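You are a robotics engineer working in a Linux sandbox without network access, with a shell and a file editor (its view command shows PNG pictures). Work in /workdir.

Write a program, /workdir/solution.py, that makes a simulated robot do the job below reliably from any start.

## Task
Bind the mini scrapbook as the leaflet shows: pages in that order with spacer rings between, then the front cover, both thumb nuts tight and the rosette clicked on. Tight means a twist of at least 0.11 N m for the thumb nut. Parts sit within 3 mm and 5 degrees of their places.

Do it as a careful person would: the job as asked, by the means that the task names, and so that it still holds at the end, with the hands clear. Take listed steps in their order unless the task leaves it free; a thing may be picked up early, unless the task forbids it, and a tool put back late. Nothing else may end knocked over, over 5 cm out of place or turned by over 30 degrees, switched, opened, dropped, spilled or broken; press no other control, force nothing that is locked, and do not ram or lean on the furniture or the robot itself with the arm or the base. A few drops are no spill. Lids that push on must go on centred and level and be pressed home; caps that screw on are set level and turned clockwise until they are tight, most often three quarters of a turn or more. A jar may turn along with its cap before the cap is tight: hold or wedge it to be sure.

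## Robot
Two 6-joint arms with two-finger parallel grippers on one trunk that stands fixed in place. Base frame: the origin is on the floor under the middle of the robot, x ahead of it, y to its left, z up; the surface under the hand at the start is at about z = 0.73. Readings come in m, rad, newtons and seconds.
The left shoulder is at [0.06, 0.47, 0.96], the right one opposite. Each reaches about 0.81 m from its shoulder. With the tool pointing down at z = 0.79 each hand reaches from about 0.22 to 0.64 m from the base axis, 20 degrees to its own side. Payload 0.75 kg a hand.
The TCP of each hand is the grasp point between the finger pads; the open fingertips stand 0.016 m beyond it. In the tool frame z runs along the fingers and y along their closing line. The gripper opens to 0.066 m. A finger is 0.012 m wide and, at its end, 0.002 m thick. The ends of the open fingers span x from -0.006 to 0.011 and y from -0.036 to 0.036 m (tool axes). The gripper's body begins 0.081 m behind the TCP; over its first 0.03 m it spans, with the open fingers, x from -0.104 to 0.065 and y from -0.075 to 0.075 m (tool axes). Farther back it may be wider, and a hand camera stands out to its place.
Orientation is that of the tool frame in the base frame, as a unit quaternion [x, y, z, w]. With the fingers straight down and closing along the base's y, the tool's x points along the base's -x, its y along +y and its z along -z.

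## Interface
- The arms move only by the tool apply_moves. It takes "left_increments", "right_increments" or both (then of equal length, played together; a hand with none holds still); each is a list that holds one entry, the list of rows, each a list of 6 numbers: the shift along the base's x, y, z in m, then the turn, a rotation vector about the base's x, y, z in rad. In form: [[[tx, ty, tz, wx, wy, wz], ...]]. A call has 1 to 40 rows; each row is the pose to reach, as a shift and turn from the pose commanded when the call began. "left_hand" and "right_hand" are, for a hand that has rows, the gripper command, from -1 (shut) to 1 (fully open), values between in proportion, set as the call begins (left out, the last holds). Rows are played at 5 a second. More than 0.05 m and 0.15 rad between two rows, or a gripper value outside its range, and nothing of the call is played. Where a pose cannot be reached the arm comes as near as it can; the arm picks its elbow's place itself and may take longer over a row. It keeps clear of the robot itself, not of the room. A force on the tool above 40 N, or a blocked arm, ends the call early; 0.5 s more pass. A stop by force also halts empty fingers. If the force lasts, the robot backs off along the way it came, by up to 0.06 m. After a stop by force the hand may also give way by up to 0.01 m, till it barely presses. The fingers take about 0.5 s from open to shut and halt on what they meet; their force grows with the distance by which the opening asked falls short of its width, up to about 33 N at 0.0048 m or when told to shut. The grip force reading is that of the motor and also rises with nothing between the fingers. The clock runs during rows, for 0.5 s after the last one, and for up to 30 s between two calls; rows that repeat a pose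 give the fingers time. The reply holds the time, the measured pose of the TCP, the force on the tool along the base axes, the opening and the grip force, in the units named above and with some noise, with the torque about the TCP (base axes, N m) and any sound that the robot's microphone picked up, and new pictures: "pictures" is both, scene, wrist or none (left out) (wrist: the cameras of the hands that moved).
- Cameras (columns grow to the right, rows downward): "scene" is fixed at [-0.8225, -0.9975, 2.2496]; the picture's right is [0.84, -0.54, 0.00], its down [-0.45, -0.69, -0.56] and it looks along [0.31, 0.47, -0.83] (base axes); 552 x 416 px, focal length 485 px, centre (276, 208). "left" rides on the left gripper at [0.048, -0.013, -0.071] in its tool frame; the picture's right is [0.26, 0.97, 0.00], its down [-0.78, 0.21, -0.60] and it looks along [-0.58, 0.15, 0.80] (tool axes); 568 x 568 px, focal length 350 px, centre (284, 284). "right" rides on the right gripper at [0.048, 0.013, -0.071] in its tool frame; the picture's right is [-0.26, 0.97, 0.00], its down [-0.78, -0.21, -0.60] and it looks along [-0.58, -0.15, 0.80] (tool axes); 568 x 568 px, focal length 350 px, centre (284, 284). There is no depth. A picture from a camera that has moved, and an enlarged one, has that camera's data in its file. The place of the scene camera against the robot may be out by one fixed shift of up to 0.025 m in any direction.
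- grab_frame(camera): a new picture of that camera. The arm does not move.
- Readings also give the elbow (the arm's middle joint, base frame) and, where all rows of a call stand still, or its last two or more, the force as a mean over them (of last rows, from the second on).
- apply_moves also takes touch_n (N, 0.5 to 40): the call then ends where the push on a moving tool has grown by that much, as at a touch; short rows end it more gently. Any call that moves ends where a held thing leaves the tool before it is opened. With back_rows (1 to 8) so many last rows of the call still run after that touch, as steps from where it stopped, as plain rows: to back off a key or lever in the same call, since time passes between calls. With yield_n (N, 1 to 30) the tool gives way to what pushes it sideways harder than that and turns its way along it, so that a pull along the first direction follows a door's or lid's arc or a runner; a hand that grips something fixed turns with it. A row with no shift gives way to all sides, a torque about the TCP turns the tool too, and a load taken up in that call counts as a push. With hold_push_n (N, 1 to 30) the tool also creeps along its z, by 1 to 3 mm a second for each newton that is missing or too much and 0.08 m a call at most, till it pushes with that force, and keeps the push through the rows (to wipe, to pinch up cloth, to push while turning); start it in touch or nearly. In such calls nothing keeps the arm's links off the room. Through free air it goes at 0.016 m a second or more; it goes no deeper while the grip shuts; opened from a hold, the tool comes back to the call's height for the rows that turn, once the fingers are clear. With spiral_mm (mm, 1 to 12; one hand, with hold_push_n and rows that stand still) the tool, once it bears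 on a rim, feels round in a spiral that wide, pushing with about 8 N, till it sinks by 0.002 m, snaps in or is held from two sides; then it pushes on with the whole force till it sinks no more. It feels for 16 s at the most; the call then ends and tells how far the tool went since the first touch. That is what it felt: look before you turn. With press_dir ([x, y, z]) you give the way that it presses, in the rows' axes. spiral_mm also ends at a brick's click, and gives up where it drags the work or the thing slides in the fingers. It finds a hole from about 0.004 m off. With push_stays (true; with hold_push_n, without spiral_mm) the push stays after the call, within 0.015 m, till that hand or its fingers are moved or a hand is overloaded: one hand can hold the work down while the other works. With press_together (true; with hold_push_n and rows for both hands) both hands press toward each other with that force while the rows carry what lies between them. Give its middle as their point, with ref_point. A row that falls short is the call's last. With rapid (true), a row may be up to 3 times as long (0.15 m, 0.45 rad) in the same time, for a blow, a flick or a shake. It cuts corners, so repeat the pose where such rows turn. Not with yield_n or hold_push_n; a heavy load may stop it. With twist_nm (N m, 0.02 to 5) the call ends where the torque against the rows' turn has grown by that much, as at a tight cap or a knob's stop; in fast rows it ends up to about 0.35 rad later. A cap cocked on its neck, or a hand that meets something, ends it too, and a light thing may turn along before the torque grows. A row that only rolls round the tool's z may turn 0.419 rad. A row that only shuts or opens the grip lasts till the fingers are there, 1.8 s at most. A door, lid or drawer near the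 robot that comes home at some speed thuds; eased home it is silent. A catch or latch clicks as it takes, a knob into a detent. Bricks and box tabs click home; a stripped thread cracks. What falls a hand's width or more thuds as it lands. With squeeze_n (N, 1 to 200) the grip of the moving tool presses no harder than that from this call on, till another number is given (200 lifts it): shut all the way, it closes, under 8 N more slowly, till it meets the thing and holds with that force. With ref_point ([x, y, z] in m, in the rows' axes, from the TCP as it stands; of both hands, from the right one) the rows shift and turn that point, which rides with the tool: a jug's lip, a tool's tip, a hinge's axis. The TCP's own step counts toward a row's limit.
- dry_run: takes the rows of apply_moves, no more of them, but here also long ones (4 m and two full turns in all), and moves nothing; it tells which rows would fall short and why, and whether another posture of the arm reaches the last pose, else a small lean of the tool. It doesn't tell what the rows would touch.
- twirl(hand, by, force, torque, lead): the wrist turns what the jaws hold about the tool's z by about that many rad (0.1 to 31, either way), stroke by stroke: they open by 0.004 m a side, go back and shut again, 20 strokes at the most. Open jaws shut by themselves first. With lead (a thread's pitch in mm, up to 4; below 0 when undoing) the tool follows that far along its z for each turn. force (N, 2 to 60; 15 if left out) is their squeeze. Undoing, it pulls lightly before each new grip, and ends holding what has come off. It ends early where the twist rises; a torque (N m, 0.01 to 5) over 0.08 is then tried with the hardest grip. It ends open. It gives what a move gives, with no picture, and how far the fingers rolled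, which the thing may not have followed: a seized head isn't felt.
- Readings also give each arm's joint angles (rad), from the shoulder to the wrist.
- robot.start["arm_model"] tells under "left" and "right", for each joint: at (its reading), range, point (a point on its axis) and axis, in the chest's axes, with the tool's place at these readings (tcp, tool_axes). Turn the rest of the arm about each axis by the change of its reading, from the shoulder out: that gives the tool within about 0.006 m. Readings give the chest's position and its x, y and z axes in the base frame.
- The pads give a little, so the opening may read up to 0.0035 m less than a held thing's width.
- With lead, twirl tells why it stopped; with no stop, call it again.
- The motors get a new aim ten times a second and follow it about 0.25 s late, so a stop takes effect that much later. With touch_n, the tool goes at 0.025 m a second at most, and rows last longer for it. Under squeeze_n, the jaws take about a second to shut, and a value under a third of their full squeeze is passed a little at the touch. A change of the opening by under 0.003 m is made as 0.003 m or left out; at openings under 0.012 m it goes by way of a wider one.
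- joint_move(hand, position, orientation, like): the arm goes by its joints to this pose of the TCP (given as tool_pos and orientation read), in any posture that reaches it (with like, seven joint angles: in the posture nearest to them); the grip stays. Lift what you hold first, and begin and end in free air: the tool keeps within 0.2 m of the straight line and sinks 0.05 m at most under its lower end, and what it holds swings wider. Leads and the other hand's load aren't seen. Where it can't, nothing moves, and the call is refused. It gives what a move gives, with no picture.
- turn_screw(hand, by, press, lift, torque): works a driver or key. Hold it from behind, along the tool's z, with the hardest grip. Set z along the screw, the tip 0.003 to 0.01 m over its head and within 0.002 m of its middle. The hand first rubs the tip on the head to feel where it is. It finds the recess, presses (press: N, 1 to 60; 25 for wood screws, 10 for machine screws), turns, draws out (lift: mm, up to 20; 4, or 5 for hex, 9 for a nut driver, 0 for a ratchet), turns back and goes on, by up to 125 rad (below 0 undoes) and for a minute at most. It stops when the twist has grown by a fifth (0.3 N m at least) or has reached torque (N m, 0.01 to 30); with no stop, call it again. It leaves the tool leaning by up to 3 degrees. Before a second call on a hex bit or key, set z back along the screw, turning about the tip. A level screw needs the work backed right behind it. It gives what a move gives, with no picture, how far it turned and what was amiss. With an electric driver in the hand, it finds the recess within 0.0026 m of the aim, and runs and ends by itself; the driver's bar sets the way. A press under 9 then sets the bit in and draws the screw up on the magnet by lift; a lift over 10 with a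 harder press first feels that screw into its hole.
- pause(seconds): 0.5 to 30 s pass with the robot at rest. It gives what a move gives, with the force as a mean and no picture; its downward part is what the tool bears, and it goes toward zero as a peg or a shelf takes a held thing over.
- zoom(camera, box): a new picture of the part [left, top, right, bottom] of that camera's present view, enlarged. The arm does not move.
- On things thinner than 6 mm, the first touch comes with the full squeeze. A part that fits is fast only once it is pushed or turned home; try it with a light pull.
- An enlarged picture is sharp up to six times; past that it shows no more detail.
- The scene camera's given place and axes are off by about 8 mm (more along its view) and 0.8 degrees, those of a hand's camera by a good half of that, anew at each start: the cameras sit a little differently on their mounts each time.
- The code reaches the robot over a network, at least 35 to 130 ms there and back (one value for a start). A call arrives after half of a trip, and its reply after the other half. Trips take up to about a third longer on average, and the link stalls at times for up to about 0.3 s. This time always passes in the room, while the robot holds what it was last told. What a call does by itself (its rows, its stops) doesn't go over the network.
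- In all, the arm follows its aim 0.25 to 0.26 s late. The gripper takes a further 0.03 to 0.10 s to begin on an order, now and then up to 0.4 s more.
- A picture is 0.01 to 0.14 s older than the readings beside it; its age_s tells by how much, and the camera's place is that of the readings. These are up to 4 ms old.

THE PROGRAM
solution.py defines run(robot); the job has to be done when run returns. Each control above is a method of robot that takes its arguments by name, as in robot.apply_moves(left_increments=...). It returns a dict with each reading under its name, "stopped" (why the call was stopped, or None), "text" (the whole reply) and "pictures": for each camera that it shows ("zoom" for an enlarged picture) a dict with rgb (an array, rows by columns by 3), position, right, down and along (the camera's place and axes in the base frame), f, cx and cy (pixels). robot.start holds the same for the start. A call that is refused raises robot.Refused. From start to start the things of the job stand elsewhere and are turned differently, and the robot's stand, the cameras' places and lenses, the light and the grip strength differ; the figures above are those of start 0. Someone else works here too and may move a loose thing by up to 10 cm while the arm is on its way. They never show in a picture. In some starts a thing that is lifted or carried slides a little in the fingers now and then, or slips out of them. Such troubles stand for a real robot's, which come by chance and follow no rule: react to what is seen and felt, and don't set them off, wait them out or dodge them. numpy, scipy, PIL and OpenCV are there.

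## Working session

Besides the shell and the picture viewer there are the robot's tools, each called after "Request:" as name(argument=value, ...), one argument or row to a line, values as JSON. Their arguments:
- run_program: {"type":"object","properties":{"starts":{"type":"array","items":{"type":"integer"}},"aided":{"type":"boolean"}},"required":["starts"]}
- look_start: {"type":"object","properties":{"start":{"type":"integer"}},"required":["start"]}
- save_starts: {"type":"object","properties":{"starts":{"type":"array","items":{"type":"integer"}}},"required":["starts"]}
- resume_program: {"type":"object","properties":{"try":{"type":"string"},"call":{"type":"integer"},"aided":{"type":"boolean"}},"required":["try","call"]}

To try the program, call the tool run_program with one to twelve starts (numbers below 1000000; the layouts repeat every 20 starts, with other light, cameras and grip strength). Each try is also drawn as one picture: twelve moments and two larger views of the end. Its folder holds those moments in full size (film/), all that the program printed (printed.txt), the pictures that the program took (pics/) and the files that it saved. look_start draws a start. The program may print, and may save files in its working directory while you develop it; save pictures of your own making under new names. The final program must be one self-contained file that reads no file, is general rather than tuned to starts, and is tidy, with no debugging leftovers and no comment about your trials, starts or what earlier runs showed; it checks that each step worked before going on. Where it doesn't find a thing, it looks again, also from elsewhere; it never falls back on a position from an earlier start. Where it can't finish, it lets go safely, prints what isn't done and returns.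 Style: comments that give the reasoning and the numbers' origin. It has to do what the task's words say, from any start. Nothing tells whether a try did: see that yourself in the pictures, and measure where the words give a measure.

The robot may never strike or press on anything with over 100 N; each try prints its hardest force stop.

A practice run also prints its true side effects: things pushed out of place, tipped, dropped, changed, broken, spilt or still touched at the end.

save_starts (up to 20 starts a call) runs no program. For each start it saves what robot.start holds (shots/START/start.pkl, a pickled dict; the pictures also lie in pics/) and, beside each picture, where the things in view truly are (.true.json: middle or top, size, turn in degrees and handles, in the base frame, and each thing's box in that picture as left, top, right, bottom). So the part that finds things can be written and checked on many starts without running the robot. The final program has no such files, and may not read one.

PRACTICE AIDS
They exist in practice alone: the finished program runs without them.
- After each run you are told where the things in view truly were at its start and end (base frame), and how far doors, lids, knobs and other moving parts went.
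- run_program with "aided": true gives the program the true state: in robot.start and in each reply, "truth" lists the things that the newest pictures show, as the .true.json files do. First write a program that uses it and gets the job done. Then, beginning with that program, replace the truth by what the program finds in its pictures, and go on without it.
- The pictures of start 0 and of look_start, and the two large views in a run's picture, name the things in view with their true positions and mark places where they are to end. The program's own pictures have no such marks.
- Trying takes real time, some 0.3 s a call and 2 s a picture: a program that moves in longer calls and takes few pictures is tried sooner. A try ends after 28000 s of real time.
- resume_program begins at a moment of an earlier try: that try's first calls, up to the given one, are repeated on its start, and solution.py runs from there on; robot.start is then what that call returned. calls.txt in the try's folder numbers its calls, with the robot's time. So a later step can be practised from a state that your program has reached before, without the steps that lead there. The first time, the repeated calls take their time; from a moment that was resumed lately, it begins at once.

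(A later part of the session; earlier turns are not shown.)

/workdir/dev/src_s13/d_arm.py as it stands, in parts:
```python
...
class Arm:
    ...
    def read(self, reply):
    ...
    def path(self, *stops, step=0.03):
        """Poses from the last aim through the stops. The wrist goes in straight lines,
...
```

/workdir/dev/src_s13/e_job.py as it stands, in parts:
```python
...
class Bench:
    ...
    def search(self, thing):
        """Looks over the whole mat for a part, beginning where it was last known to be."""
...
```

Request:
run_program(
  starts=[1000,1001,1002,1003,1004,1005,1006,1007,1008,1009,1010,1011],
)

```text
start 1000: the program ran to its end; ended at 1087 s after 852 calls; force stops 0; side effects: none; picture: runs/053_start1000/film.png
truly, at the start (base frame, m): photo page middle [0.433, -0.22, 0.759], turned -90.0 degrees; spacer ring middle [0.333, 0.3, 0.757], turned -90.0 degrees; spacer ring middle [0.333, -0.34, 0.757], turned -90.0 degrees; photo page middle [0.533, 0.17, 0.759], turned -90.0 degrees; spacer ring middle [0.383, 0.3, 0.757], turned -90.0 degrees; spacer ring middle [0.383, -0.34, 0.757], turned -90.0 degrees; photo page middle [0.333, -0.22, 0.759], turned -90.0 degrees; spacer ring middle [0.433, 0.3, 0.757], turned -90.0 degrees; spacer ring middle [0.433, -0.34, 0.757], turned -90.0 degrees; photo page middle [0.333, 0.17, 0.759], turned -90.0 degrees; spacer ring middle [0.483, -0.34, 0.757], turned -90.0 degrees; photo page middle [0.533, -0.22, 0.759], turned -90.0 degrees; spacer ring middle [0.533, -0.34, 0.757], turned -90.0 degrees; front cover middle [0.433, 0.17, 0.758], turned -90.0 degrees; thumb nut middle [0.358, 0.045, 0.753], turned 90.0 degrees; thumb nut middle [0.34, -0.013, 0.753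], turned 114.0 degrees
truly, at the end (base frame, m): photo page middle [0.477, -0.026, 0.755], turned -90.0 degrees; photo page middle [0.477, -0.025, 0.764], turned -90.0 degrees; photo page middle [0.477, -0.024, 0.773], turned -90.0 degrees; photo page middle [0.477, -0.024, 0.782], turned -90.0 degrees; photo page middle [0.476, -0.024, 0.791], turned -90.0 degrees; front cover middle [0.477, -0.026, 0.799], turned -89.0 degrees; snap rosette middle [0.478, -0.074, 0.808], turned 88.0 degrees; binding board middle [0.433, -0.02, 0.744], turned -90.0 degrees; back cover middle [0.477, -0.026, 0.778], turned -90.0 degrees; pink baby t-shirt middle [0.66, -0.566, 0.752], its own corners (two of the hem, then the upper outer ends) [[0.707, -0.593, 0.732], [0.647, -0.623, 0.732], [0.612, -0.595, 0.731], [0.738, -0.499, 0.731]], the middle of its top edge [0.631, -0.573, 0.76], 28% lying open
The scrapbook is bound.

start 1001: the program ran to its end; ended at 1148 s after 910 calls; force stops 0; side effects: none; picture: runs/053_start1001/film.png
truly, at the start (base frame, m): photo page middle [0.383, -0.27, 0.759], turned -90.0 degrees; photo page middle [0.483, 0.12, 0.759], turned -90.0 degrees; spacer ring middle [0.333, -0.39, 0.757], turned -90.0 degrees; photo page middle [0.283, -0.27, 0.759], turned -90.0 degrees; spacer ring middle [0.383, 0.25, 0.757], turned -90.0 degrees; spacer ring middle [0.383, -0.39, 0.757], turned -90.0 degrees; photo page middle [0.283, 0.12, 0.759], turned -90.0 degrees; spacer ring middle [0.433, 0.25, 0.757], turned -90.0 degrees; spacer ring middle [0.433, -0.39, 0.757], turned -90.0 degrees; photo page middle [0.483, -0.27, 0.759], turned -90.0 degrees; spacer ring middle [0.483, -0.39, 0.757], turned -90.0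 degrees; front cover middle [0.383, 0.12, 0.758], turned -90.0 degrees; thumb nut middle [0.308, -0.005, 0.753], turned 90.0 degrees; back cover middle [0.428, -0.075, 0.778], turned -90.0 degrees; binding board middle [0.383, -0.07, 0.744], turned -90.0 degrees; mini scrapbook leaflet middle [0.672, -0.135, 0.863], turned -84.0 degrees
truly, at the end (base frame, m): photo page middle [0.428, -0.076, 0.755], turned -90.0 degrees; photo page middle [0.428, -0.075, 0.764], turned -91.0 degrees; photo page middle [0.427, -0.075, 0.773], turned -90.0 degrees; photo page middle [0.427, -0.075, 0.782], turned -90.0 degrees; photo page middle [0.427, -0.074, 0.791], turned -90.0 degrees; front cover middle [0.427, -0.075, 0.799], turned -91.0 degrees; snap rosette middle [0.426, -0.123, 0.808], turned -130.0 degrees; binding board middle [0.383, -0.07, 0.744], turned -90.0 degrees; back cover middle [0.428, -0.076, 0.778], turned -90.0 degrees; pink baby t-shirt middle [0.61, -0.616, 0.752], its own corners (two of the hem, then the upper outer ends) [[0.657, -0.643, 0.732], [0.597, -0.673, 0.732], [0.562, -0.645, 0.731], [0.688, -0.549, 0.731]], the middle of its top edge [0.581, -0.623, 0.76], 28% lying open; mini scrapbook leaflet middle [0.672, -0.135, 0.863], turned -84.0 degrees
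The scrapbook is bound.

start 1002: the program ran to its end; ended at 1127 s after 891 calls; force stops 0; side effects: none; picture: runs/053_start1002/film.png
truly, at the start (base frame, m): photo page middle [0.383, -0.22, 0.759], turned -90.0 degrees; spacer ring middle [0.283, 0.3, 0.757], turned -90.0 degrees; spacer ring middle [0.283, -0.34, 0.757], turned -90.0 degrees; photo page middle [0.483, 0.17, 0.759], turned -90.0 degrees; spacer ring middle [0.333, 0.3, 0.757], turned -90.0 degrees; spacer ring middle [0.333, -0.34, 0.757], turned -90.0 degrees; photo page middle [0.283, -0.22, 0.759], turned -90.0 degrees; spacer ring middle [0.383, 0.3, 0.757], turned -90.0 degrees; spacer ring middle [0.383, -0.34, 0.757], turned -90.0 degrees; photo page middle [0.283, 0.17, 0.759], turned -90.0 degrees; spacer ring middle [0.433, -0.34, 0.757], turned -90.0 degrees; photo page middle [0.483, -0.22, 0.759], turned -90.0 degrees; spacer ring middle [0.483, -0.34, 0.757], turned -90.0 degrees; front cover middle [0.383, 0.17, 0.758], turned -90.0 degrees; thumb nut middle [0.308, 0.045, 0.753], turned 90.0 degrees; thumb nut middle [0.292, -0.011, 0.753], turned 71.0 degrees
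truly, at the end (base frame, m): photo page middle [0.428, -0.025, 0.755], turned -91.0 degrees; photo page middle [0.427, -0.024, 0.764], turned -91.0 degrees; photo page middle [0.427, -0.024, 0.773], turned -91.0 degrees; photo page middle [0.427, -0.024, 0.782], turned -91.0 degrees; photo page middle [0.427, -0.024, 0.791], turned -91.0 degrees; front cover middle [0.427, -0.024, 0.799], turned -91.0 degrees; thumb nut middle [0.447, 0.031, 0.804], turned 69.0 degrees; snap rosette middle [0.426, -0.072, 0.808], turned 41.0 degrees; pink baby t-shirt middle [0.61, -0.566, 0.752], its own corners (two of the hem, then the upper outer ends) [[0.657, -0.593, 0.732], [0.597, -0.623, 0.732], [0.562, -0.595, 0.731], [0.688, -0.499, 0.731]], the middle of its top edge [0.581, -0.573, 0.76], 28% lying open; binding board middle [0.383, -0.02, 0.744], turned -90.0 degrees; back cover middle [0.428, -0.025, 0.778], turned -91.0 degrees
The scrapbook is bound.

start 1003: the program ran to its end; ended at 1106 s after 866 calls; force stops 0; side effects: none; picture: runs/053_start1003/film.png
truly, at the start (base frame, m): photo page middle [0.383, -0.22, 0.759], turned -90.0 degrees; spacer ring middle [0.283, 0.3, 0.757], turned -90.0 degrees; spacer ring middle [0.283, -0.34, 0.757], turned -90.0 degrees; photo page middle [0.483, 0.17, 0.759], turned -90.0 degrees; spacer ring middle [0.333, 0.3, 0.757], turned -90.0 degrees; spacer ring middle [0.333, -0.34, 0.757], turned -90.0 degrees; photo page middle [0.283, -0.22, 0.759], turned -90.0 degrees; spacer ring middle [0.383, 0.3, 0.757], turned -90.0 degrees; spacer ring middle [0.383, -0.34, 0.757], turned -90.0 degrees; photo page middle [0.283, 0.17, 0.759], turned -90.0 degrees; spacer ring middle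 [0.433, -0.34, 0.757], turned -90.0 degrees; photo page middle [0.483, -0.22, 0.759], turned -90.0 degrees; spacer ring middle [0.483, -0.34, 0.757], turned -90.0 degrees; front cover middle [0.383, 0.17, 0.758], turned -90.0 degrees; thumb nut middle [0.308, 0.045, 0.753], turned 90.0 degrees; thumb nut middle [0.308, -0.015, 0.753], turned 90.0 degrees
truly, at the end (base frame, m): photo page middle [0.428, -0.025, 0.755], turned -90.0 degrees; photo page middle [0.427, -0.024, 0.764], turned -90.0 degrees; photo page middle [0.427, -0.024, 0.773], turned -90.0 degrees; photo page middle [0.427, -0.024, 0.782], turned -90.0 degrees; photo page middle [0.427, -0.024, 0.791], turned -90.0 degrees; front cover middle [0.427, -0.024, 0.799], turned -90.0 degrees; thumb nut middle [0.447, 0.031, 0.804], turned 91.0 degrees; snap rosette middle [0.428, -0.072, 0.808], turned 57.0 degrees; pink baby t-shirt middle [0.61, -0.566, 0.752], its own corners (two of the hem, then the upper outer ends) [[0.657, -0.593, 0.732], [0.597, -0.623, 0.732], [0.562, -0.595, 0.731], [0.688, -0.499, 0.731]], the middle of its top edge [0.581, -0.573, 0.76], 28% lying open; binding board middle [0.383, -0.02, 0.744], turned -90.0 degrees; back cover middle [0.428, -0.025, 0.778], turned -90.0 degrees
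The scrapbook is bound.

start 1004: the program ran to its end; ended at 1075 s after 940 calls; force stops 0; side effects: none; picture: runs/053_start1004/film.png
truly, at the start (base frame, m): photo page middle [0.383, -0.27, 0.759], turned -90.0 degrees; spacer ring middle [0.283, 0.25, 0.757], turned -90.0 degrees; spacer ring middle [0.283, -0.39, 0.757], turned -90.0 degrees; photo page middle [0.483, 0.12, 0.759], turned -90.0 degrees; spacer ring middle [0.333, 0.25, 0.757], turned -90.0 degrees; spacer ring middle [0.333, -0.39, 0.757], turned -90.0 degrees; photo page middle [0.283, -0.27, 0.759], turned -90.0 degrees; spacer ring middle [0.383, 0.25, 0.757], turned -90.0 degrees; spacer ring middle [0.383, -0.39, 0.757], turned -90.0 degrees; photo page middle [0.283, 0.12, 0.759], turned -90.0 degrees; spacer ring middle [0.433, -0.39, 0.757], turned -90.0 degrees; photo page middle [0.483, -0.27, 0.759], turned -90.0 degrees; spacer ring middle [0.483, -0.39, 0.757], turned -90.0 degrees; front cover middle [0.383, 0.12, 0.758], turned -90.0 degrees; thumb nut middle [0.308, -0.005, 0.753], turned 90.0 degrees; thumb nut middle [0.308, -0.065, 0.753], turned 90.0 degrees
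truly, at the end (base frame, m): photo page middle [0.428, -0.076, 0.755], turned -90.0 degrees; photo page middle [0.427, -0.075, 0.764], turned -90.0 degrees; photo page middle [0.427, -0.075, 0.773], turned -90.0 degrees; photo page middle [0.427, -0.075, 0.782], turned -91.0 degrees; photo page middle [0.427, -0.075, 0.791], turned -91.0 degrees; front cover middle [0.427, -0.075, 0.799], turned -89.0 degrees; snap rosette middle [0.428, -0.123, 0.808], turned 86.0 degrees; binding board middle [0.383, -0.07, 0.744], turned -90.0 degrees; back cover middle [0.428, -0.076, 0.778], turned -90.0 degrees; mini scrapbook leaflet middle [0.699, -0.16, 0.863], turned -97.0 degrees; pink baby t-shirt middle [0.61, -0.616, 0.752], its own corners (two of the hem, then the upper outer ends) [[0.657, -0.643, 0.732], [0.597, -0.673, 0.732], [0.562, -0.645, 0.731], [0.688, -0.549, 0.731]], the middle of its top edge [0.581, -0.623, 0.76], 28% lying open
The scrapbook is bound.

start 1005: the program ran to its end; ended at 1045 s after 874 calls; force stops 0; side effects: none; picture: runs/053_start1005/film.png
truly, at the start (base frame, m): photo page middle [0.383, -0.219, 0.759], turned -90.0 degrees; spacer ring middle [0.283, 0.3, 0.757], turned -90.0 degrees; spacer ring middle [0.283, -0.34, 0.757], turned -90.0 degrees; photo page middle [0.483, 0.171, 0.759], turned -90.0 degrees; spacer ring middle [0.333, 0.3, 0.757], turned -90.0 degrees; spacer ring middle [0.333, -0.34, 0.757], turned -90.0 degrees; photo page middle [0.283, -0.219, 0.759], turned -90.0 degrees; spacer ring middle [0.383, 0.3, 0.757], turned -90.0 degrees; spacer ring middle [0.383, -0.34, 0.757], turned -90.0 degrees; photo page middle [0.283, 0.171, 0.759], turned -90.0 degrees; spacer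 ring middle [0.433, 0.3, 0.757], turned -90.0 degrees; spacer ring middle [0.433, -0.34, 0.757], turned -90.0 degrees; photo page middle [0.483, -0.219, 0.759], turned -90.0 degrees; spacer ring middle [0.483, -0.34, 0.757], turned -90.0 degrees; front cover middle [0.383, 0.17, 0.758], turned -90.0 degrees; thumb nut middle [0.308, 0.045, 0.753], turned 90.0 degrees
truly, at the end (base frame, m): photo page middle [0.428, -0.025, 0.755], turned -89.0 degrees; photo page middle [0.428, -0.024, 0.764], turned -90.0 degrees; photo page middle [0.428, -0.024, 0.773], turned -90.0 degrees; photo page middle [0.427, -0.024, 0.782], turned -89.0 degrees; photo page middle [0.427, -0.024, 0.791], turned -89.0 degrees; front cover middle [0.426, -0.024, 0.799], turned -90.0 degrees; thumb nut middle [0.408, 0.031, 0.804], turned 55.0 degrees; thumb nut middle [0.446, 0.031, 0.804], turned 67.0 degrees; snap rosette middle [0.426, -0.072, 0.808], turned -4.0 degrees; pink baby t-shirt middle [0.61, -0.566, 0.752], its own corners (two of the hem, then the upper outer ends) [[0.657, -0.593, 0.732], [0.597, -0.623, 0.732], [0.562, -0.595, 0.731], [0.689, -0.499, 0.731]], the middle of its top edge [0.581, -0.573, 0.76], 28% lying open; binding board middle [0.383, -0.02, 0.744], turned -90.0 degrees; back cover middle [0.427, -0.025, 0.778], turned -90.0 degrees
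The scrapbook is bound.

start 1006: the program ran to its end; ended at 1453 s after 1200 calls; force stops 0; side effects: none; picture: runs/053_start1006/film.png
truly, at the start (base frame, m): photo page middle [0.483, -0.27, 0.759], turned -90.0 degrees; spacer ring middle [0.383, 0.25, 0.757], turned -90.0 degrees; spacer ring middle [0.383, -0.39, 0.757], turned -90.0 degrees; photo page middle [0.583, 0.12, 0.759], turned -90.0 degrees; spacer ring middle [0.433, 0.25, 0.757], turned -90.0 degrees; spacer ring middle [0.433, -0.39, 0.757], turned -90.0 degrees; photo page middle [0.383, -0.27, 0.759], turned -90.0 degrees; spacer ring middle [0.483, -0.39, 0.757], turned -90.0 degrees; photo page middle [0.383, 0.12, 0.759], turned -90.0 degrees; spacer ring middle [0.533, -0.39, 0.757], turned -90.0 degrees; photo page middle [0.583, -0.27, 0.759], turned -90.0 degrees; spacer ring middle [0.583, 0.25, 0.757], turned -90.0 degrees; spacer ring middle [0.583, -0.39, 0.757], turned -90.0 degrees; front cover middle [0.483, 0.12, 0.758], turned -90.0 degrees; thumb nut middle [0.391, 0.008, 0.753], turned 1.0 degrees; thumb nut middle [0.408, -0.065, 0.753], turned 90.0 degrees
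truly, at the end (base frame, m): photo page middle [0.422, -0.123, 0.755], turned -64.0 degrees; photo page middle [0.425, -0.121, 0.764], turned -61.0 degrees; photo page middle [0.423, -0.122, 0.773], turned -63.0 degrees; photo page middle [0.422, -0.123, 0.782], turned -63.0 degrees; photo page middle [0.423, -0.122, 0.791], turned -62.0 degrees; front cover middle [0.425, -0.123, 0.799], turned -62.0 degrees; thumb nut middle [0.549, -0.017, 0.753], turned -15.0 degrees; binding board middle [0.483, -0.07, 0.744], turned -90.0 degrees
Stopped: the thumb nut could not be picked up. Not done: thumb nut, thumb nut, rosette.

start 1007: the program ran to its end; ended at 1051 s after 845 calls; force stops 0; side effects: none; picture: runs/053_start1007/film.png
truly, at the start (base frame, m): photo page middle [0.383, -0.219, 0.759], turned -90.0 degrees; spacer ring middle [0.283, -0.34, 0.757], turned -90.0 degrees; photo page middle [0.483, 0.171, 0.759], turned -90.0 degrees; spacer ring middle [0.333, 0.3, 0.757], turned -90.0 degrees; spacer ring middle [0.333, -0.34, 0.757], turned -90.0 degrees; photo page middle [0.283, -0.219, 0.759], turned -90.0 degrees; spacer ring middle [0.383, 0.3, 0.757], turned -90.0 degrees; spacer ring middle [0.383, -0.34, 0.757], turned -90.0 degrees; photo page middle [0.283, 0.171, 0.759], turned -90.0 degrees; spacer ring middle [0.433, 0.3, 0.757], turned -90.0 degrees; spacer ring middle [0.433, -0.34, 0.757], turned -90.0 degrees; photo page middle [0.483, -0.219, 0.759], turned -90.0 degrees; spacer ring middle [0.483, -0.34, 0.757], turned -90.0 degrees; front cover middle [0.383, 0.17, 0.758], turned -90.0 degrees; thumb nut middle [0.308, 0.045, 0.753], turned 90.0 degrees; snap rosette middle [0.308, -0.082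, 0.757], turned 90.0 degrees
truly, at the end (base frame, m): photo page middle [0.428, -0.025, 0.755], turned -91.0 degrees; photo page middle [0.427, -0.024, 0.764], turned -91.0 degrees; photo page middle [0.427, -0.024, 0.773], turned -90.0 degrees; photo page middle [0.427, -0.024, 0.782], turned -90.0 degrees; photo page middle [0.427, -0.024, 0.791], turned -90.0 degrees; front cover middle [0.427, -0.025, 0.799], turned -90.0 degrees; snap rosette middle [0.427, -0.073, 0.808], turned 86.0 degrees; binding board middle [0.383, -0.02, 0.744], turned -90.0 degrees; back cover middle [0.428, -0.025, 0.778], turned -90.0 degrees; pink baby t-shirt middle [0.61, -0.566, 0.752], its own corners (two of the hem, then the upper outer ends) [[0.657, -0.593, 0.732], [0.597, -0.623, 0.732], [0.562, -0.595, 0.731], [0.689, -0.499, 0.731]], the middle of its top edge [0.581, -0.573, 0.76], 28% lying open
The scrapbook is bound.

start 1008: the program ran to its end; ended at 1429 s after 1036 calls; force stops 0; side effects: none; picture: runs/053_start1008/film.png
truly, at the start (base frame, m): photo page middle [0.383, -0.27, 0.759], turned -90.0 degrees; spacer ring middle [0.283, 0.25, 0.757], turned -90.0 degrees; spacer ring middle [0.283, -0.39, 0.757], turned -90.0 degrees; photo page middle [0.483, 0.12, 0.759], turned -90.0 degrees; spacer ring middle [0.333, 0.25, 0.757], turned -90.0 degrees; spacer ring middle [0.333, -0.39, 0.757], turned -90.0 degrees; photo page middle [0.283, -0.27, 0.759], turned -90.0 degrees; spacer ring middle [0.383, 0.25, 0.757], turned -90.0 degrees; spacer ring middle [0.383, -0.39, 0.757], turned -90.0 degrees; photo page middle [0.283, 0.12, 0.759], turned -90.0 degrees; spacer ring middle [0.433, -0.39, 0.757], turned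 -90.0 degrees; photo page middle [0.483, -0.27, 0.759], turned -90.0 degrees; spacer ring middle [0.483, -0.39, 0.757], turned -90.0 degrees; front cover middle [0.383, 0.12, 0.758], turned -90.0 degrees; thumb nut middle [0.308, -0.005, 0.753], turned 90.0 degrees; thumb nut middle [0.308, -0.065, 0.753], turned 90.0 degrees
truly, at the end (base frame, m): photo page middle [0.428, -0.075, 0.755], turned -91.0 degrees; photo page middle [0.428, -0.074, 0.791], turned -91.0 degrees; front cover middle [0.427, -0.074, 0.799], turned -90.0 degrees; thumb nut middle [0.409, -0.019, 0.804], turned -132.0 degrees; thumb nut middle [0.447, -0.019, 0.804], turned -176.0 degrees; binding board middle [0.383, -0.07, 0.744], turned -90.0 degrees; back cover middle [0.428, -0.075, 0.778], turned -90.0 degrees; pink baby t-shirt middle [0.61, -0.616, 0.752], its own corners (two of the hem, then the upper outer ends) [[0.657, -0.643, 0.732], [0.597, -0.673, 0.732], [0.562, -0.645, 0.731], [0.688, -0.549, 0.731]], the middle of its top edge [0.581, -0.623, 0.76], 28% lying open; mini scrapbook leaflet middle [0.685, -0.112, 0.863], turned -87.0 degrees
Stopped: a thumb nut would not come tight. Not done: thumb nut, thumb nut, rosette.

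start 1009: the program ran to its end; ended at 1243 s after 982 calls; force stops 0; side effects: none; picture: runs/053_start1009/film.png
truly, at the start (base frame, m): photo page middle [0.483, -0.27, 0.759], turned -90.0 degrees; spacer ring middle [0.383, 0.25, 0.757], turned -90.0 degrees; spacer ring middle [0.383, -0.39, 0.757], turned -90.0 degrees; photo page middle [0.583, 0.12, 0.759], turned -90.0 degrees; spacer ring middle [0.433, 0.25, 0.757], turned -90.0 degrees; spacer ring middle [0.433, -0.39, 0.757], turned -90.0 degrees; photo page middle [0.383, -0.27, 0.759], turned -90.0 degrees; spacer ring middle [0.483, -0.39, 0.757], turned -90.0 degrees; photo page middle [0.383, 0.12, 0.759], turned -90.0 degrees; spacer ring middle [0.533, 0.25, 0.757], turned -90.0 degrees; spacer ring middle [0.533, -0.39, 0.757], turned -90.0 degrees; photo page middle [0.583, -0.27, 0.759], turned -90.0 degrees; spacer ring middle [0.583, 0.25, 0.757], turned -90.0 degrees; spacer ring middle [0.583, -0.39, 0.757], turned -90.0 degrees; front cover middle [0.483, 0.12, 0.758], turned -90.0 degrees; thumb nut middle [0.408, -0.005, 0.753], turned 90.0 degrees
truly, at the end (base frame, m): photo page middle [0.528, -0.075, 0.755], turned -91.0 degrees; photo page middle [0.527, -0.074, 0.764], turned -92.0 degrees; photo page middle [0.526, -0.074, 0.773], turned -92.0 degrees; photo page middle [0.527, -0.074, 0.782], turned -91.0 degrees; photo page middle [0.527, -0.074, 0.791], turned -91.0 degrees; front cover middle [0.528, -0.075, 0.799], turned -90.0 degrees; thumb nut middle [0.51, -0.019, 0.804], turned 51.0 degrees; snap rosette middle [0.528, -0.123, 0.808], turned -46.0 degrees; binding board middle [0.483, -0.07, 0.744], turned -90.0 degrees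; back cover middle [0.528, -0.075, 0.778], turned -91.0 degrees
The scrapbook is bound.

start 1010: the program ran to its end; ended at 1113 s after 902 calls; force stops 0; side effects: none; picture: runs/053_start1010/film.png
truly, at the start (base frame, m): photo page middle [0.433, -0.27, 0.759], turned -90.0 degrees; spacer ring middle [0.333, 0.25, 0.757], turned -90.0 degrees; photo page middle [0.533, 0.12, 0.759], turned -90.0 degrees; spacer ring middle [0.383, 0.25, 0.757], turned -90.0 degrees; spacer ring middle [0.383, -0.39, 0.757], turned -90.0 degrees; spacer ring middle [0.433, 0.25, 0.757], turned -90.0 degrees; spacer ring middle [0.433, -0.39, 0.757], turned -90.0 degrees; photo page middle [0.333, 0.12, 0.759], turned -90.0 degrees; spacer ring middle [0.483, -0.39, 0.757], turned -90.0 degrees; photo page middle [0.533, -0.27, 0.759], turned -90.0 degrees; spacer ring middle [0.533, 0.25, 0.757], turned -90.0 degrees; spacer ring middle [0.533, -0.39, 0.757], turned -90.0 degrees; front cover middle [0.433, 0.12, 0.758], turned -90.0 degrees; thumb nut middle [0.358, -0.005, 0.753], turned 90.0 degrees; thumb nut middle [0.358, -0.065, 0.753], turned 90.0 degrees; snap rosette middle [0.358, -0.132, 0.757], turned 90.0 degrees
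truly, at the end (base frame, m): photo page middle [0.478, -0.075, 0.755], turned -91.0 degrees; photo page middle [0.475, -0.075, 0.764], turned -92.0 degrees; photo page middle [0.475, -0.075, 0.773], turned -93.0 degrees; photo page middle [0.475, -0.075, 0.782], turned -93.0 degrees; photo page middle [0.476, -0.075, 0.791], turned -92.0 degrees; front cover middle [0.477, -0.075, 0.799], turned -91.0 degrees; thumb nut middle [0.459, -0.019, 0.804], turned 48.0 degrees; snap rosette middle [0.476, -0.123, 0.808], turned 87.0 degrees; binding board middle [0.433, -0.07, 0.744], turned -90.0 degrees; back cover middle [0.478, -0.075, 0.778], turned -91.0 degrees; pink baby t-shirt middle [0.66, -0.616, 0.752], its own corners (two of the hem, then the upper outer ends) [[0.707, -0.643, 0.732], [0.647, -0.673, 0.732], [0.612, -0.645, 0.731], [0.738, -0.549, 0.731]], the middle of its top edge [0.631, -0.623, 0.76], 28% lying open
The scrapbook is bound.

start 1011: the program ran to its end; ended at 1200 s after 967 calls; force stops 0; side effects: none; picture: runs/053_start1011/film.png
truly, at the start (base frame, m): photo page middle [0.383, -0.27, 0.759], turned -90.0 degrees; photo page middle [0.483, 0.12, 0.759], turned -90.0 degrees; spacer ring middle [0.333, 0.25, 0.757], turned -90.0 degrees; spacer ring middle [0.333, -0.39, 0.757], turned -90.0 degrees; photo page middle [0.283, -0.27, 0.759], turned -90.0 degrees; spacer ring middle [0.383, 0.25, 0.757], turned -90.0 degrees; spacer ring middle [0.383, -0.39, 0.757], turned -90.0 degrees; photo page middle [0.283, 0.12, 0.759], turned -90.0 degrees; spacer ring middle [0.433, 0.25, 0.757], turned -90.0 degrees; spacer ring middle [0.433, -0.39, 0.757], turned -90.0 degrees; photo page middle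 [0.483, -0.27, 0.759], turned -90.0 degrees; spacer ring middle [0.483, -0.39, 0.757], turned -90.0 degrees; front cover middle [0.383, 0.12, 0.758], turned -90.0 degrees; thumb nut middle [0.308, -0.005, 0.753], turned 90.0 degrees; back cover middle [0.428, -0.075, 0.778], turned -90.0 degrees; binding board middle [0.383, -0.07, 0.744], turned -90.0 degrees
truly, at the end (base frame, m): photo page middle [0.428, -0.075, 0.755], turned -91.0 degrees; photo page middle [0.428, -0.075, 0.764], turned -91.0 degrees; photo page middle [0.429, -0.074, 0.773], turned -90.0 degrees; photo page middle [0.428, -0.074, 0.782], turned -91.0 degrees; photo page middle [0.428, -0.074, 0.791], turned -91.0 degrees; front cover middle [0.428, -0.075, 0.799], turned -89.0 degrees; snap rosette middle [0.429, -0.123, 0.808], turned 86.0 degrees; binding board middle [0.383, -0.07, 0.744], turned -90.0 degrees; back cover middle [0.428, -0.075, 0.778], turned -91.0 degrees; pink baby t-shirt middle [0.61, -0.616, 0.752], its own corners (two of the hem, then the upper outer ends) [[0.657, -0.643, 0.732], [0.597, -0.673, 0.732], [0.562, -0.645, 0.731], [0.688, -0.549, 0.731]], the middle of its top edge [0.581, -0.623, 0.76], 28% lying open
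The scrapbook is bound.
```

```bash
cd /workdir; ls runs/053_start1006 runs/053_start1006/film; ls runs/053_start1006/pics | wc -l; sed -n '700,712p' runs/053_start1006/calls.txt | cut -c1-260
```

```text
runs/053_start1006:
calls.txt
film
film.png
pics
printed.txt
solution.py

runs/053_start1006/film:
00_0s.png
01_47s.png
02_92s.png
03_150s.png
04_232s.png
05_367s.png
06_505s.png
07_660s.png
08_816s.png
09_1007s.png
10_1242s.png
11_1453s.png
620
700 784.2 s apply_moves
701 787.8 s apply_moves
702 787.9 s zoom
703 789.3 s apply_moves
704 790.8 s apply_moves
705 791.7 s apply_moves
706 792.5 s apply_moves
707 793.7 s apply_moves
708 793.8 s zoom
709 795.3 s apply_moves
710 797.3 s apply_moves
711 797.4 s zoom
712 798.4 s apply_moves
```

View /workdir/runs/053_start1006/film.png

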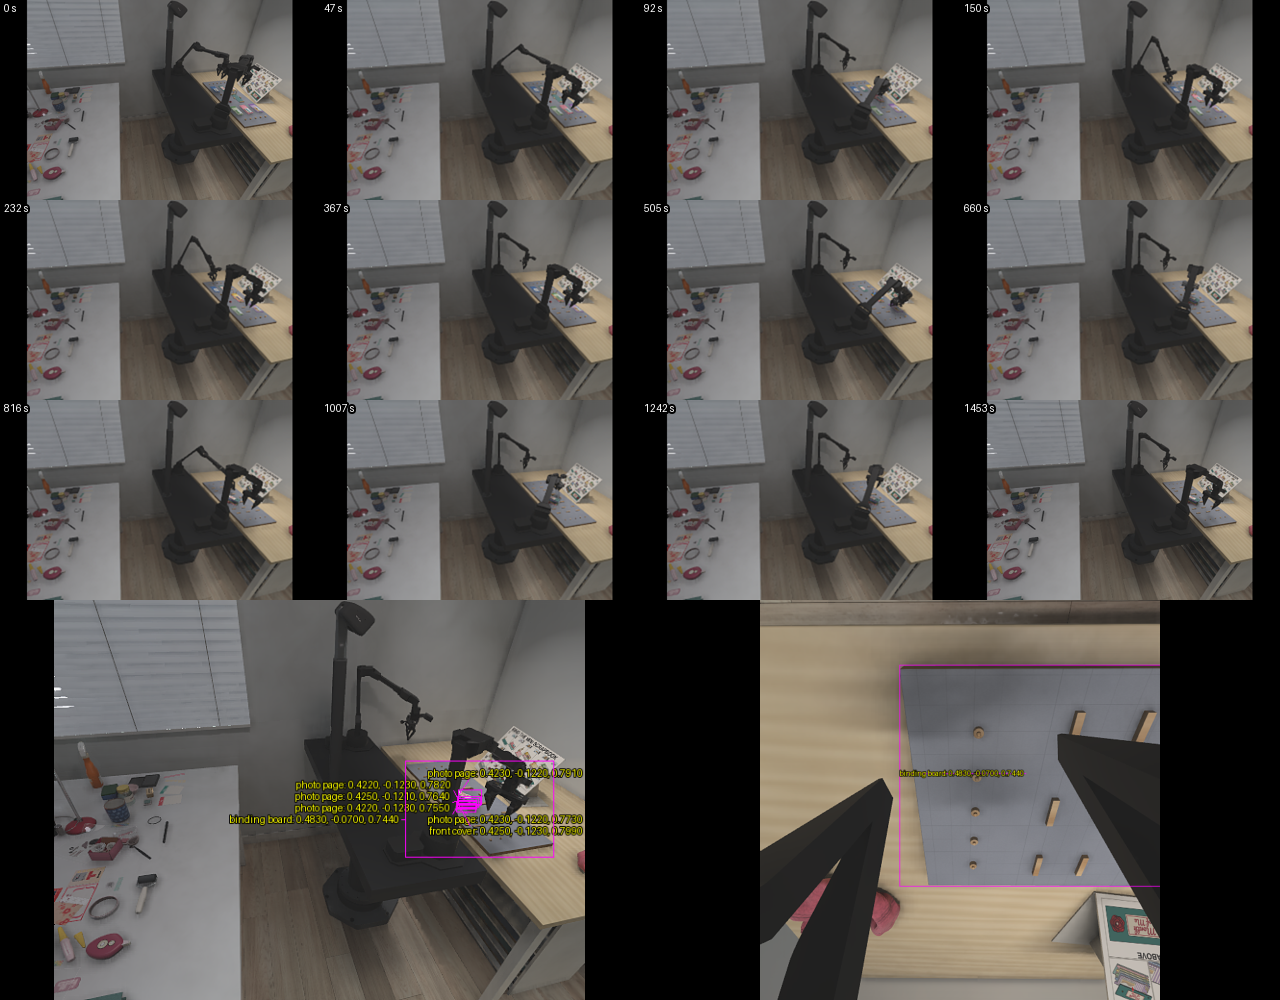

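```bash
cd /workdir && cat > dev/pt.py <<'EOF'
import sys,glob,cv2,numpy as np,os
run,a,b=sys.argv[1],int(sys.argv[2]),int(sys.argv[3]); cols=int(sys.argv[4]) if len(sys.argv)>4 else 7; S=int(sys.argv[5]) if len(sys.argv)>5 else 220
T={int(l.split()[0]):l.split()[1] for l in open(f'/workdir/runs/{run}/calls.txt') if l.split()[0].isdigit()}
ims=[]
for f in sorted(glob.glob(f'/workdir/runs/{run}/pics/*.png'),key=lambda f:int(os.path.basename(f).split('_')[0])):
    n=int(os.path.basename(f).split('_')[0])
    if a<=n<=b:
        im=cv2.resize(cv2.imread(f),(S,S),interpolation=cv2.INTER_AREA); cv2.putText(im,os.path.basename(f)[:-4]+' '+T.get(n,''),(2,14),0,.45,(0,255,255),1,cv2.LINE_AA); ims.append(im)
print(len(ims)); ims=ims[:cols*6]
while len(ims)%cols: ims.append(ims[0]*0)
cv2.imwrite('/workdir/dev/o.png',np.vstack([np.hstack(ims[i:i+cols]) for i in range(0,len(ims),cols)]))
EOF
python3 dev/pt.py 053_start1006 640 960; awk '$4!="apply_moves" && $1>600 && $1<960{printf "%s:%s:%s ", $1,$2,substr($4,1,2)}' runs/053_start1006/calls.txt
```

```text
67
601:649.5:zo 603:651.5:zo 605:653.4:zo 611:662.9:zo 613:665.8:gr 614:666.0:zo 616:670.1:zo 623:676.7:zo 626:680.6:zo 669:748.8:gr 670:748.9:zo 671:749.7:zo 672:750.5:zo 673:751.3:zo 674:752.1:zo 676:754.1:gr 677:754.3:zo 678:755.1:zo 679:755.9:zo 680:756.8:zo 681:757.5:zo 683:760.2:gr 684:760.3:zo 685:761.0:zo 687:763.8:gr 688:764.0:zo 689:764.8:zo 692:770.7:gr 693:770.8:zo 696:777.8:zo 698:779.7:gr 699:779.9:zo 702:787.9:zo 708:793.8:zo 711:797.4:zo 723:807.0:zo 725:809.0:zo 785:901.6:zo 787:903.7:zo 789:905.9:zo 804:921.3:zo 806:923.4:zo 808:925.6:zo 829:947.8:zo 831:950.0:zo 833:952.1:zo 865:1011.3:zo 867:1013.4:zo 869:1015.4:zo 871:1019.4:zo 873:1021.7:gr 875:1023.3:gr 876:1023.4:zo 879:1029.3:gr 880:1029.4:zo 883:1036.5:zo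 885:1038.4:gr 886:1038.6:zo 887:1039.3:zo 888:1040.0:zo 889:1040.9:zo 891:1043.3:gr 892:1043.4:zo 894:1046.0:gr 895:1046.2:zo 897:1049.5:zo 899:1051.9:zo 907:1059.3:zo 910:1062.5:zo 
```

View /workdir/dev/o.png

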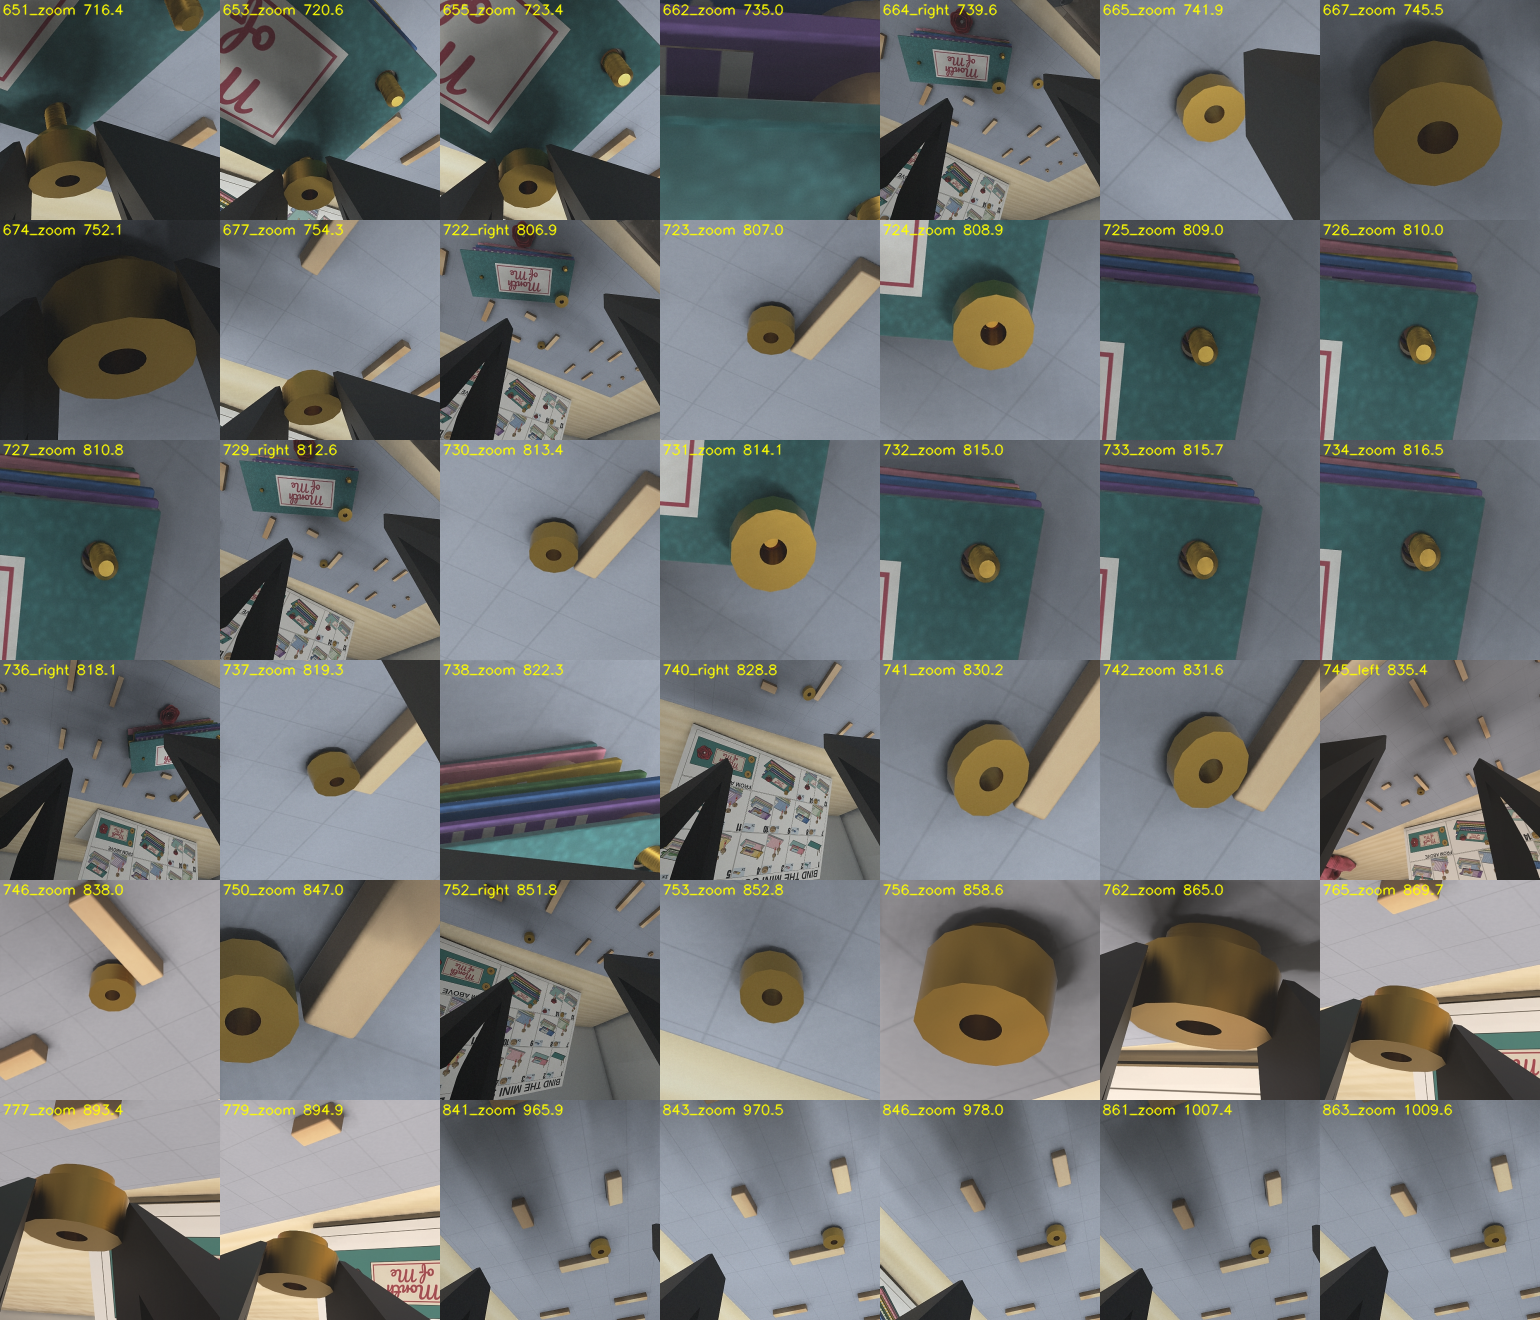

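```bash
cd /workdir && python3 dev/pt.py 053_start1006 618 660 4 380; sed -n '575,628p' runs/053_start1006/calls.txt | awk '{printf "%s:%s:%s ", $1,$2,substr($4,1,2)}'; cat runs/053_start1006/pics/651_zoom.json | tr -d ' \n' | cut -c1-600
```

```text
9
575:625.9:ap 576:626.0:gr 577:626.2:zo 578:629.7:ap 579:629.8:zo 580:630.8:ap 581:632.2:ap 582:633.5:ap 583:634.3:ap 584:635.5:ap 585:635.6:zo 586:637.0:ap 587:639.2:ap 588:639.3:zo 589:640.2:ap 590:641.1:ap 591:641.9:ap 592:642.7:ap 593:643.7:ap 594:644.5:ap 595:645.3:ap 596:646.1:ap 597:646.9:ap 598:647.7:ap 599:648.5:ap 600:649.4:ap 601:649.5:zo 602:651.4:ap 603:651.5:zo 604:653.3:ap 605:653.4:zo 606:656.2:ap 607:657.4:ap 608:658.6:ap 609:660.2:ap 610:662.8:ap 611:662.9:zo 612:665.7:ap 613:665.8:gr 614:666.0:zo 615:670.1:ap 616:670.1:zo 617:671.2:ap 618:672.6:ap 619:673.8:ap 620:674.6:ap 621:675.4:ap 622:676.6:ap 623:676.7:zo 624:678.3:ap 625:680.5:ap 626:680.6:zo 627:681.7:ap 628:682.5:ap {"position":[0.4883,-0.0748,0.868],"right":[-0.653,0.7537,0.074],"down":[0.395,0.2556,0.8824],"along":[0.6461,0.6055,-0.4647],"f":1057.8,"cx":123.9,"cy":522.7,"age_s":0.019}
```

View /workdir/dev/o.png

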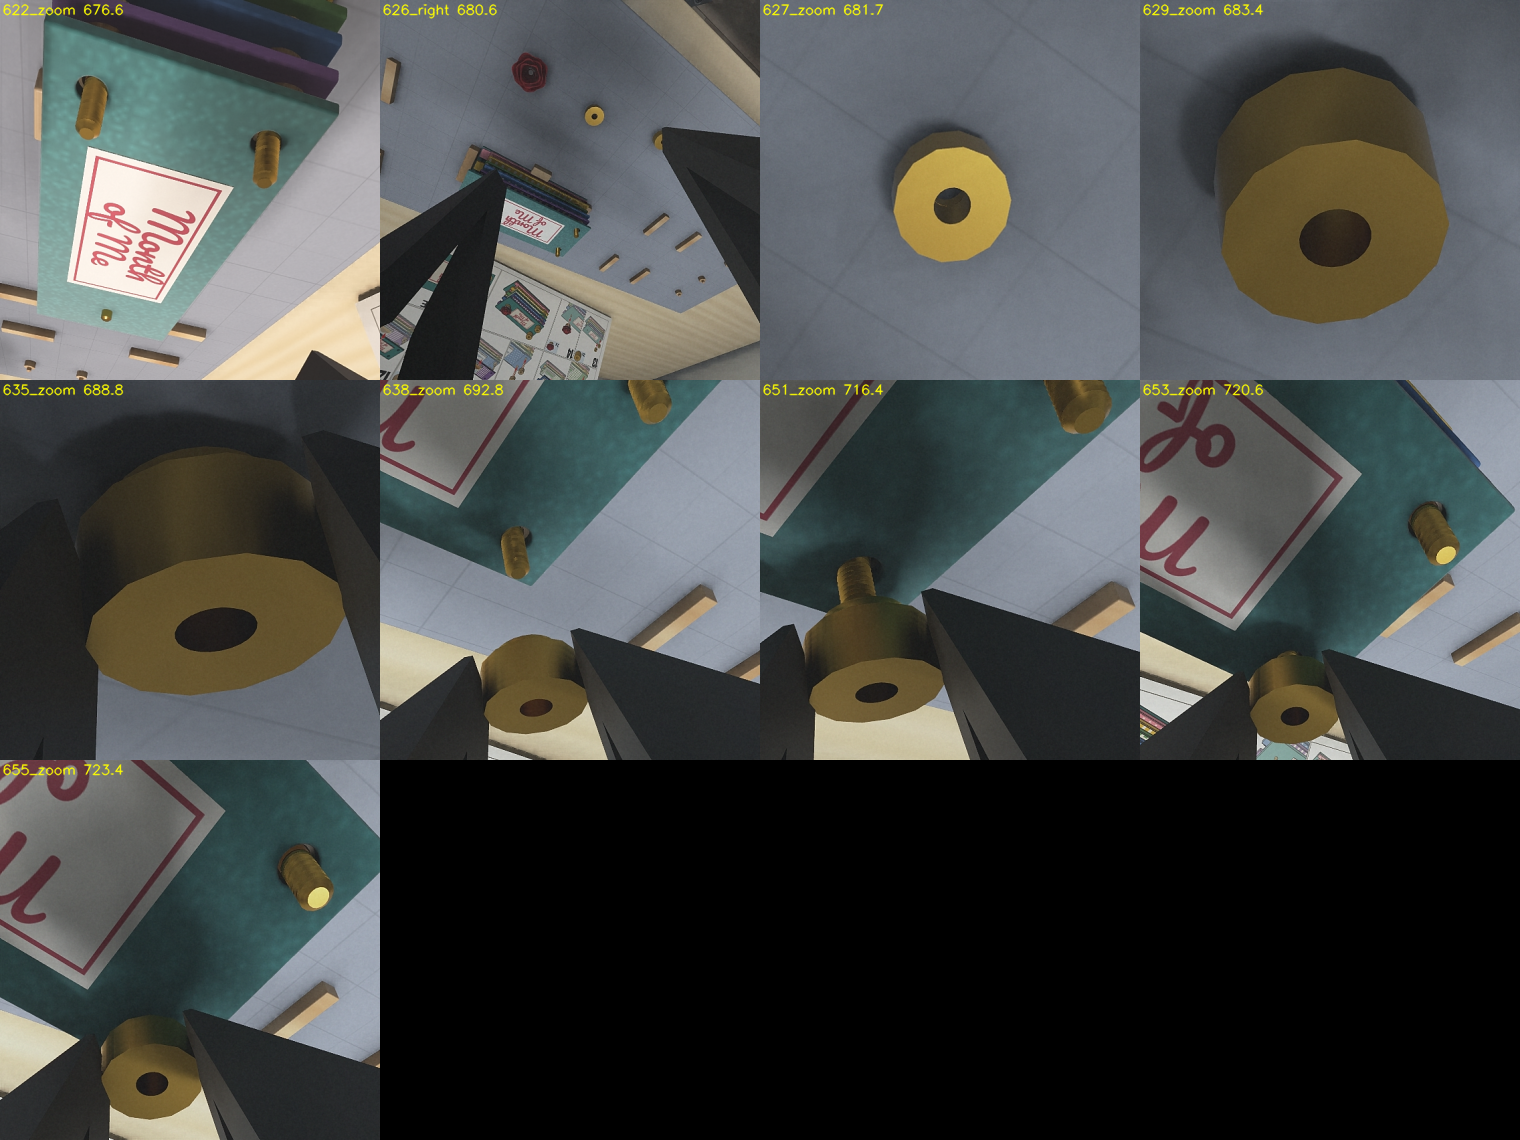

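```bash
cd /workdir && cat > dev/t74.py <<'EOF'
import glob,re,collections
n=0; rows=[]
for f in sorted(glob.glob('/workdir/runs/0[345]*_start*/log.txt')):
    if int(f.split('/')[-2][:3])<34: continue
    L=open(f).read().split('\n'); cur=None; blk=None
    for l in L:
        if '> pick ' in l: cur=l.split('> pick ')[1]
        if '> thread' in l and cur and 'nut' in cur: blk=[]
        elif blk is not None:
            blk.append(l)
            if '< thread' in l:
                n+=1
                ins=[x for x in blk if re.search(r' [rl] in ',x)]
                sinks=[x for x in blk if ' sink ' in x]
                last=sinks[-1] if sinks else ''
                rows.append((f.split('/')[-2],len(ins),len([x for x in blk if 'see thumb' in x]),l.split()[-1],blk))
                blk=None
print(n,collections.Counter((r[1],r[2],r[3]) for r in rows))
for r in rows:
    if r[1]:
        print('==',r[0],r[1:4])
        b=r[4]
        for i,x in enumerate(b):
            if re.search(r' [rl] in ',x):
                s=[y for y in b[:i] if ' sink ' in y][-1]; t=[y for y in b[:i] if 'TRUTH' in y and 'nut' in y][-1]; d=[y for y in b[:i] if 'see thumb' in y][-1]
                print('  ',s[9:75],'|',re.findall(r'nut\([^)]*\)',t),'|',d[22:60],'|',x[10:40])
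EOF
python3 dev/t74.py | cut -c1-220 | head -60
```

```text
100 Counter({(0, 1, 'True'): 92, (1, 3, 'True'): 8})
== 034_start9 (1, 3, 'True')
    r sink 6.4 [1.9 1.2 4.3] 0.1 [-3.5 -3.2  5.3] w 16.0 lead -4.4 [] | ['nut(511,-18,814|166|2)'] | nut 1.00 [-0.  0. -0.] 1.0 | r in [2.1 1.3 1. ] 0.0 [-3.5 -
== 035_start7 (1, 3, 'True')
    l sink 4.6 [ 0.7 -0.1  2.8] 0.2 [ 1.4 -2.4  4.5] w 16.2 lead -3.6 | ['nut(447,31,812|105|0)'] | nut 0.94 [ 0.   0.  -0.1] 0.3 | l in [ 0.5 -0.2 -0.9] 0.0 [ 1.
== 036_start102 (1, 3, 'True')
    l sink 4.6 [ 1.4 -1.2  2.5] 0.3 [1.6 0.1 6.9] w 16.1 lead -2.9 [] | ['nut(410,31,813|104|0)'] | nut 1.00 [-0.   0.1 -0. ] 0.5 | l in [ 1.3 -0.9 -1.1] 0.0 [1.6
== 036_start106 (1, 3, 'True')
    r sink 6.2 [1.8 0.8 3.1] -0.3 [4.8 4.3 5. ] w 16.7 lead -5.1 [] | ['nut(548,-18,813|89|1)'] | nut 1.00 [0. 0. 0.] 0.7 | r in [ 1.1  0.6 -0.8] 0.0 [4.8
== 043_start281 (1, 3, 'True')
    r sink 4.7 [0.9 1.4 3.2] -0.1 [1.1 2.2 4.3] w 16.8 lead -4.2 [] | ['nut(447,-18,813|54|1)'] | nut 1.00 [ 0. -0. -0.] 0.4 | r in [ 0.5  0.9 -0.7] 0.0 [1.1
== 043_start281 (1, 3, 'True')
    r sink 4.8 [ 0.2 -0.5  3. ] -0.2 [-3.2 -2.2 10.1] w 16.8 lead 1.3 | ['nut(447,-19,804|-135|0)', 'nut(409,-20,812|60|1)'] | nut 1.00 [0. 0. 0.] 0.7 | r in [-0.  -0.8 -0.5] 0.0 [-3.
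== 043_start282 (1, 3, 'True')
    l sink 5.9 [ 1.5 -0.9  3.9] -0.0 [ 2.8 -3.4  4.5] w 16.2 lead -3. | ['nut(449,30,814|109|1)'] | nut 1.00 [ 0.   0.1 -0. ] 0.5 | l in [ 1.5 -0.7  0. ] 0.0 [ 2.
== 049_start359 (1, 3, 'True')
    r sink 5.1 [1.8 1.5 2.6] 0.0 [-0.9  0.   8. ] w 15.9 lead 0.7 [] | ['nut(409,-18,813|83|1)'] | nut 1.00 [-0.  0. -0.] 0.7 | r in [ 1.6  1.2 -0.9] 0.0 [-0.
```

```bash
cd /workdir && python3 dev/pt.py 053_start1008 640 1100 7 220; awk '$4!="apply_moves" && $1>560{printf "%s:%s:%s ", $1,$2,substr($4,1,2)}' runs/053_start1008/calls.txt
```

```text
26
563:585.7:zo 565:591.6:zo 572:598.1:zo 575:603.1:zo 586:612.2:zo 591:617.5:zo 594:624.0:zo 600:630.0:zo 603:634.3:zo 616:644.9:zo 620:649.0:zo 622:652.0:zo 629:658.9:zo 632:663.0:zo 643:672.0:zo 649:677.5:zo 652:683.0:gr 653:683.2:zo 655:686.3:zo 662:692.8:zo 665:696.5:zo 726:804.7:gr 727:804.9:zo 729:808.1:zo 737:815.5:zo 740:819.0:zo 874:1036.8:zo 906:1112.2:zo 939:1189.3:zo 972:1265.9:zo 1033:1425.0:zo 
```

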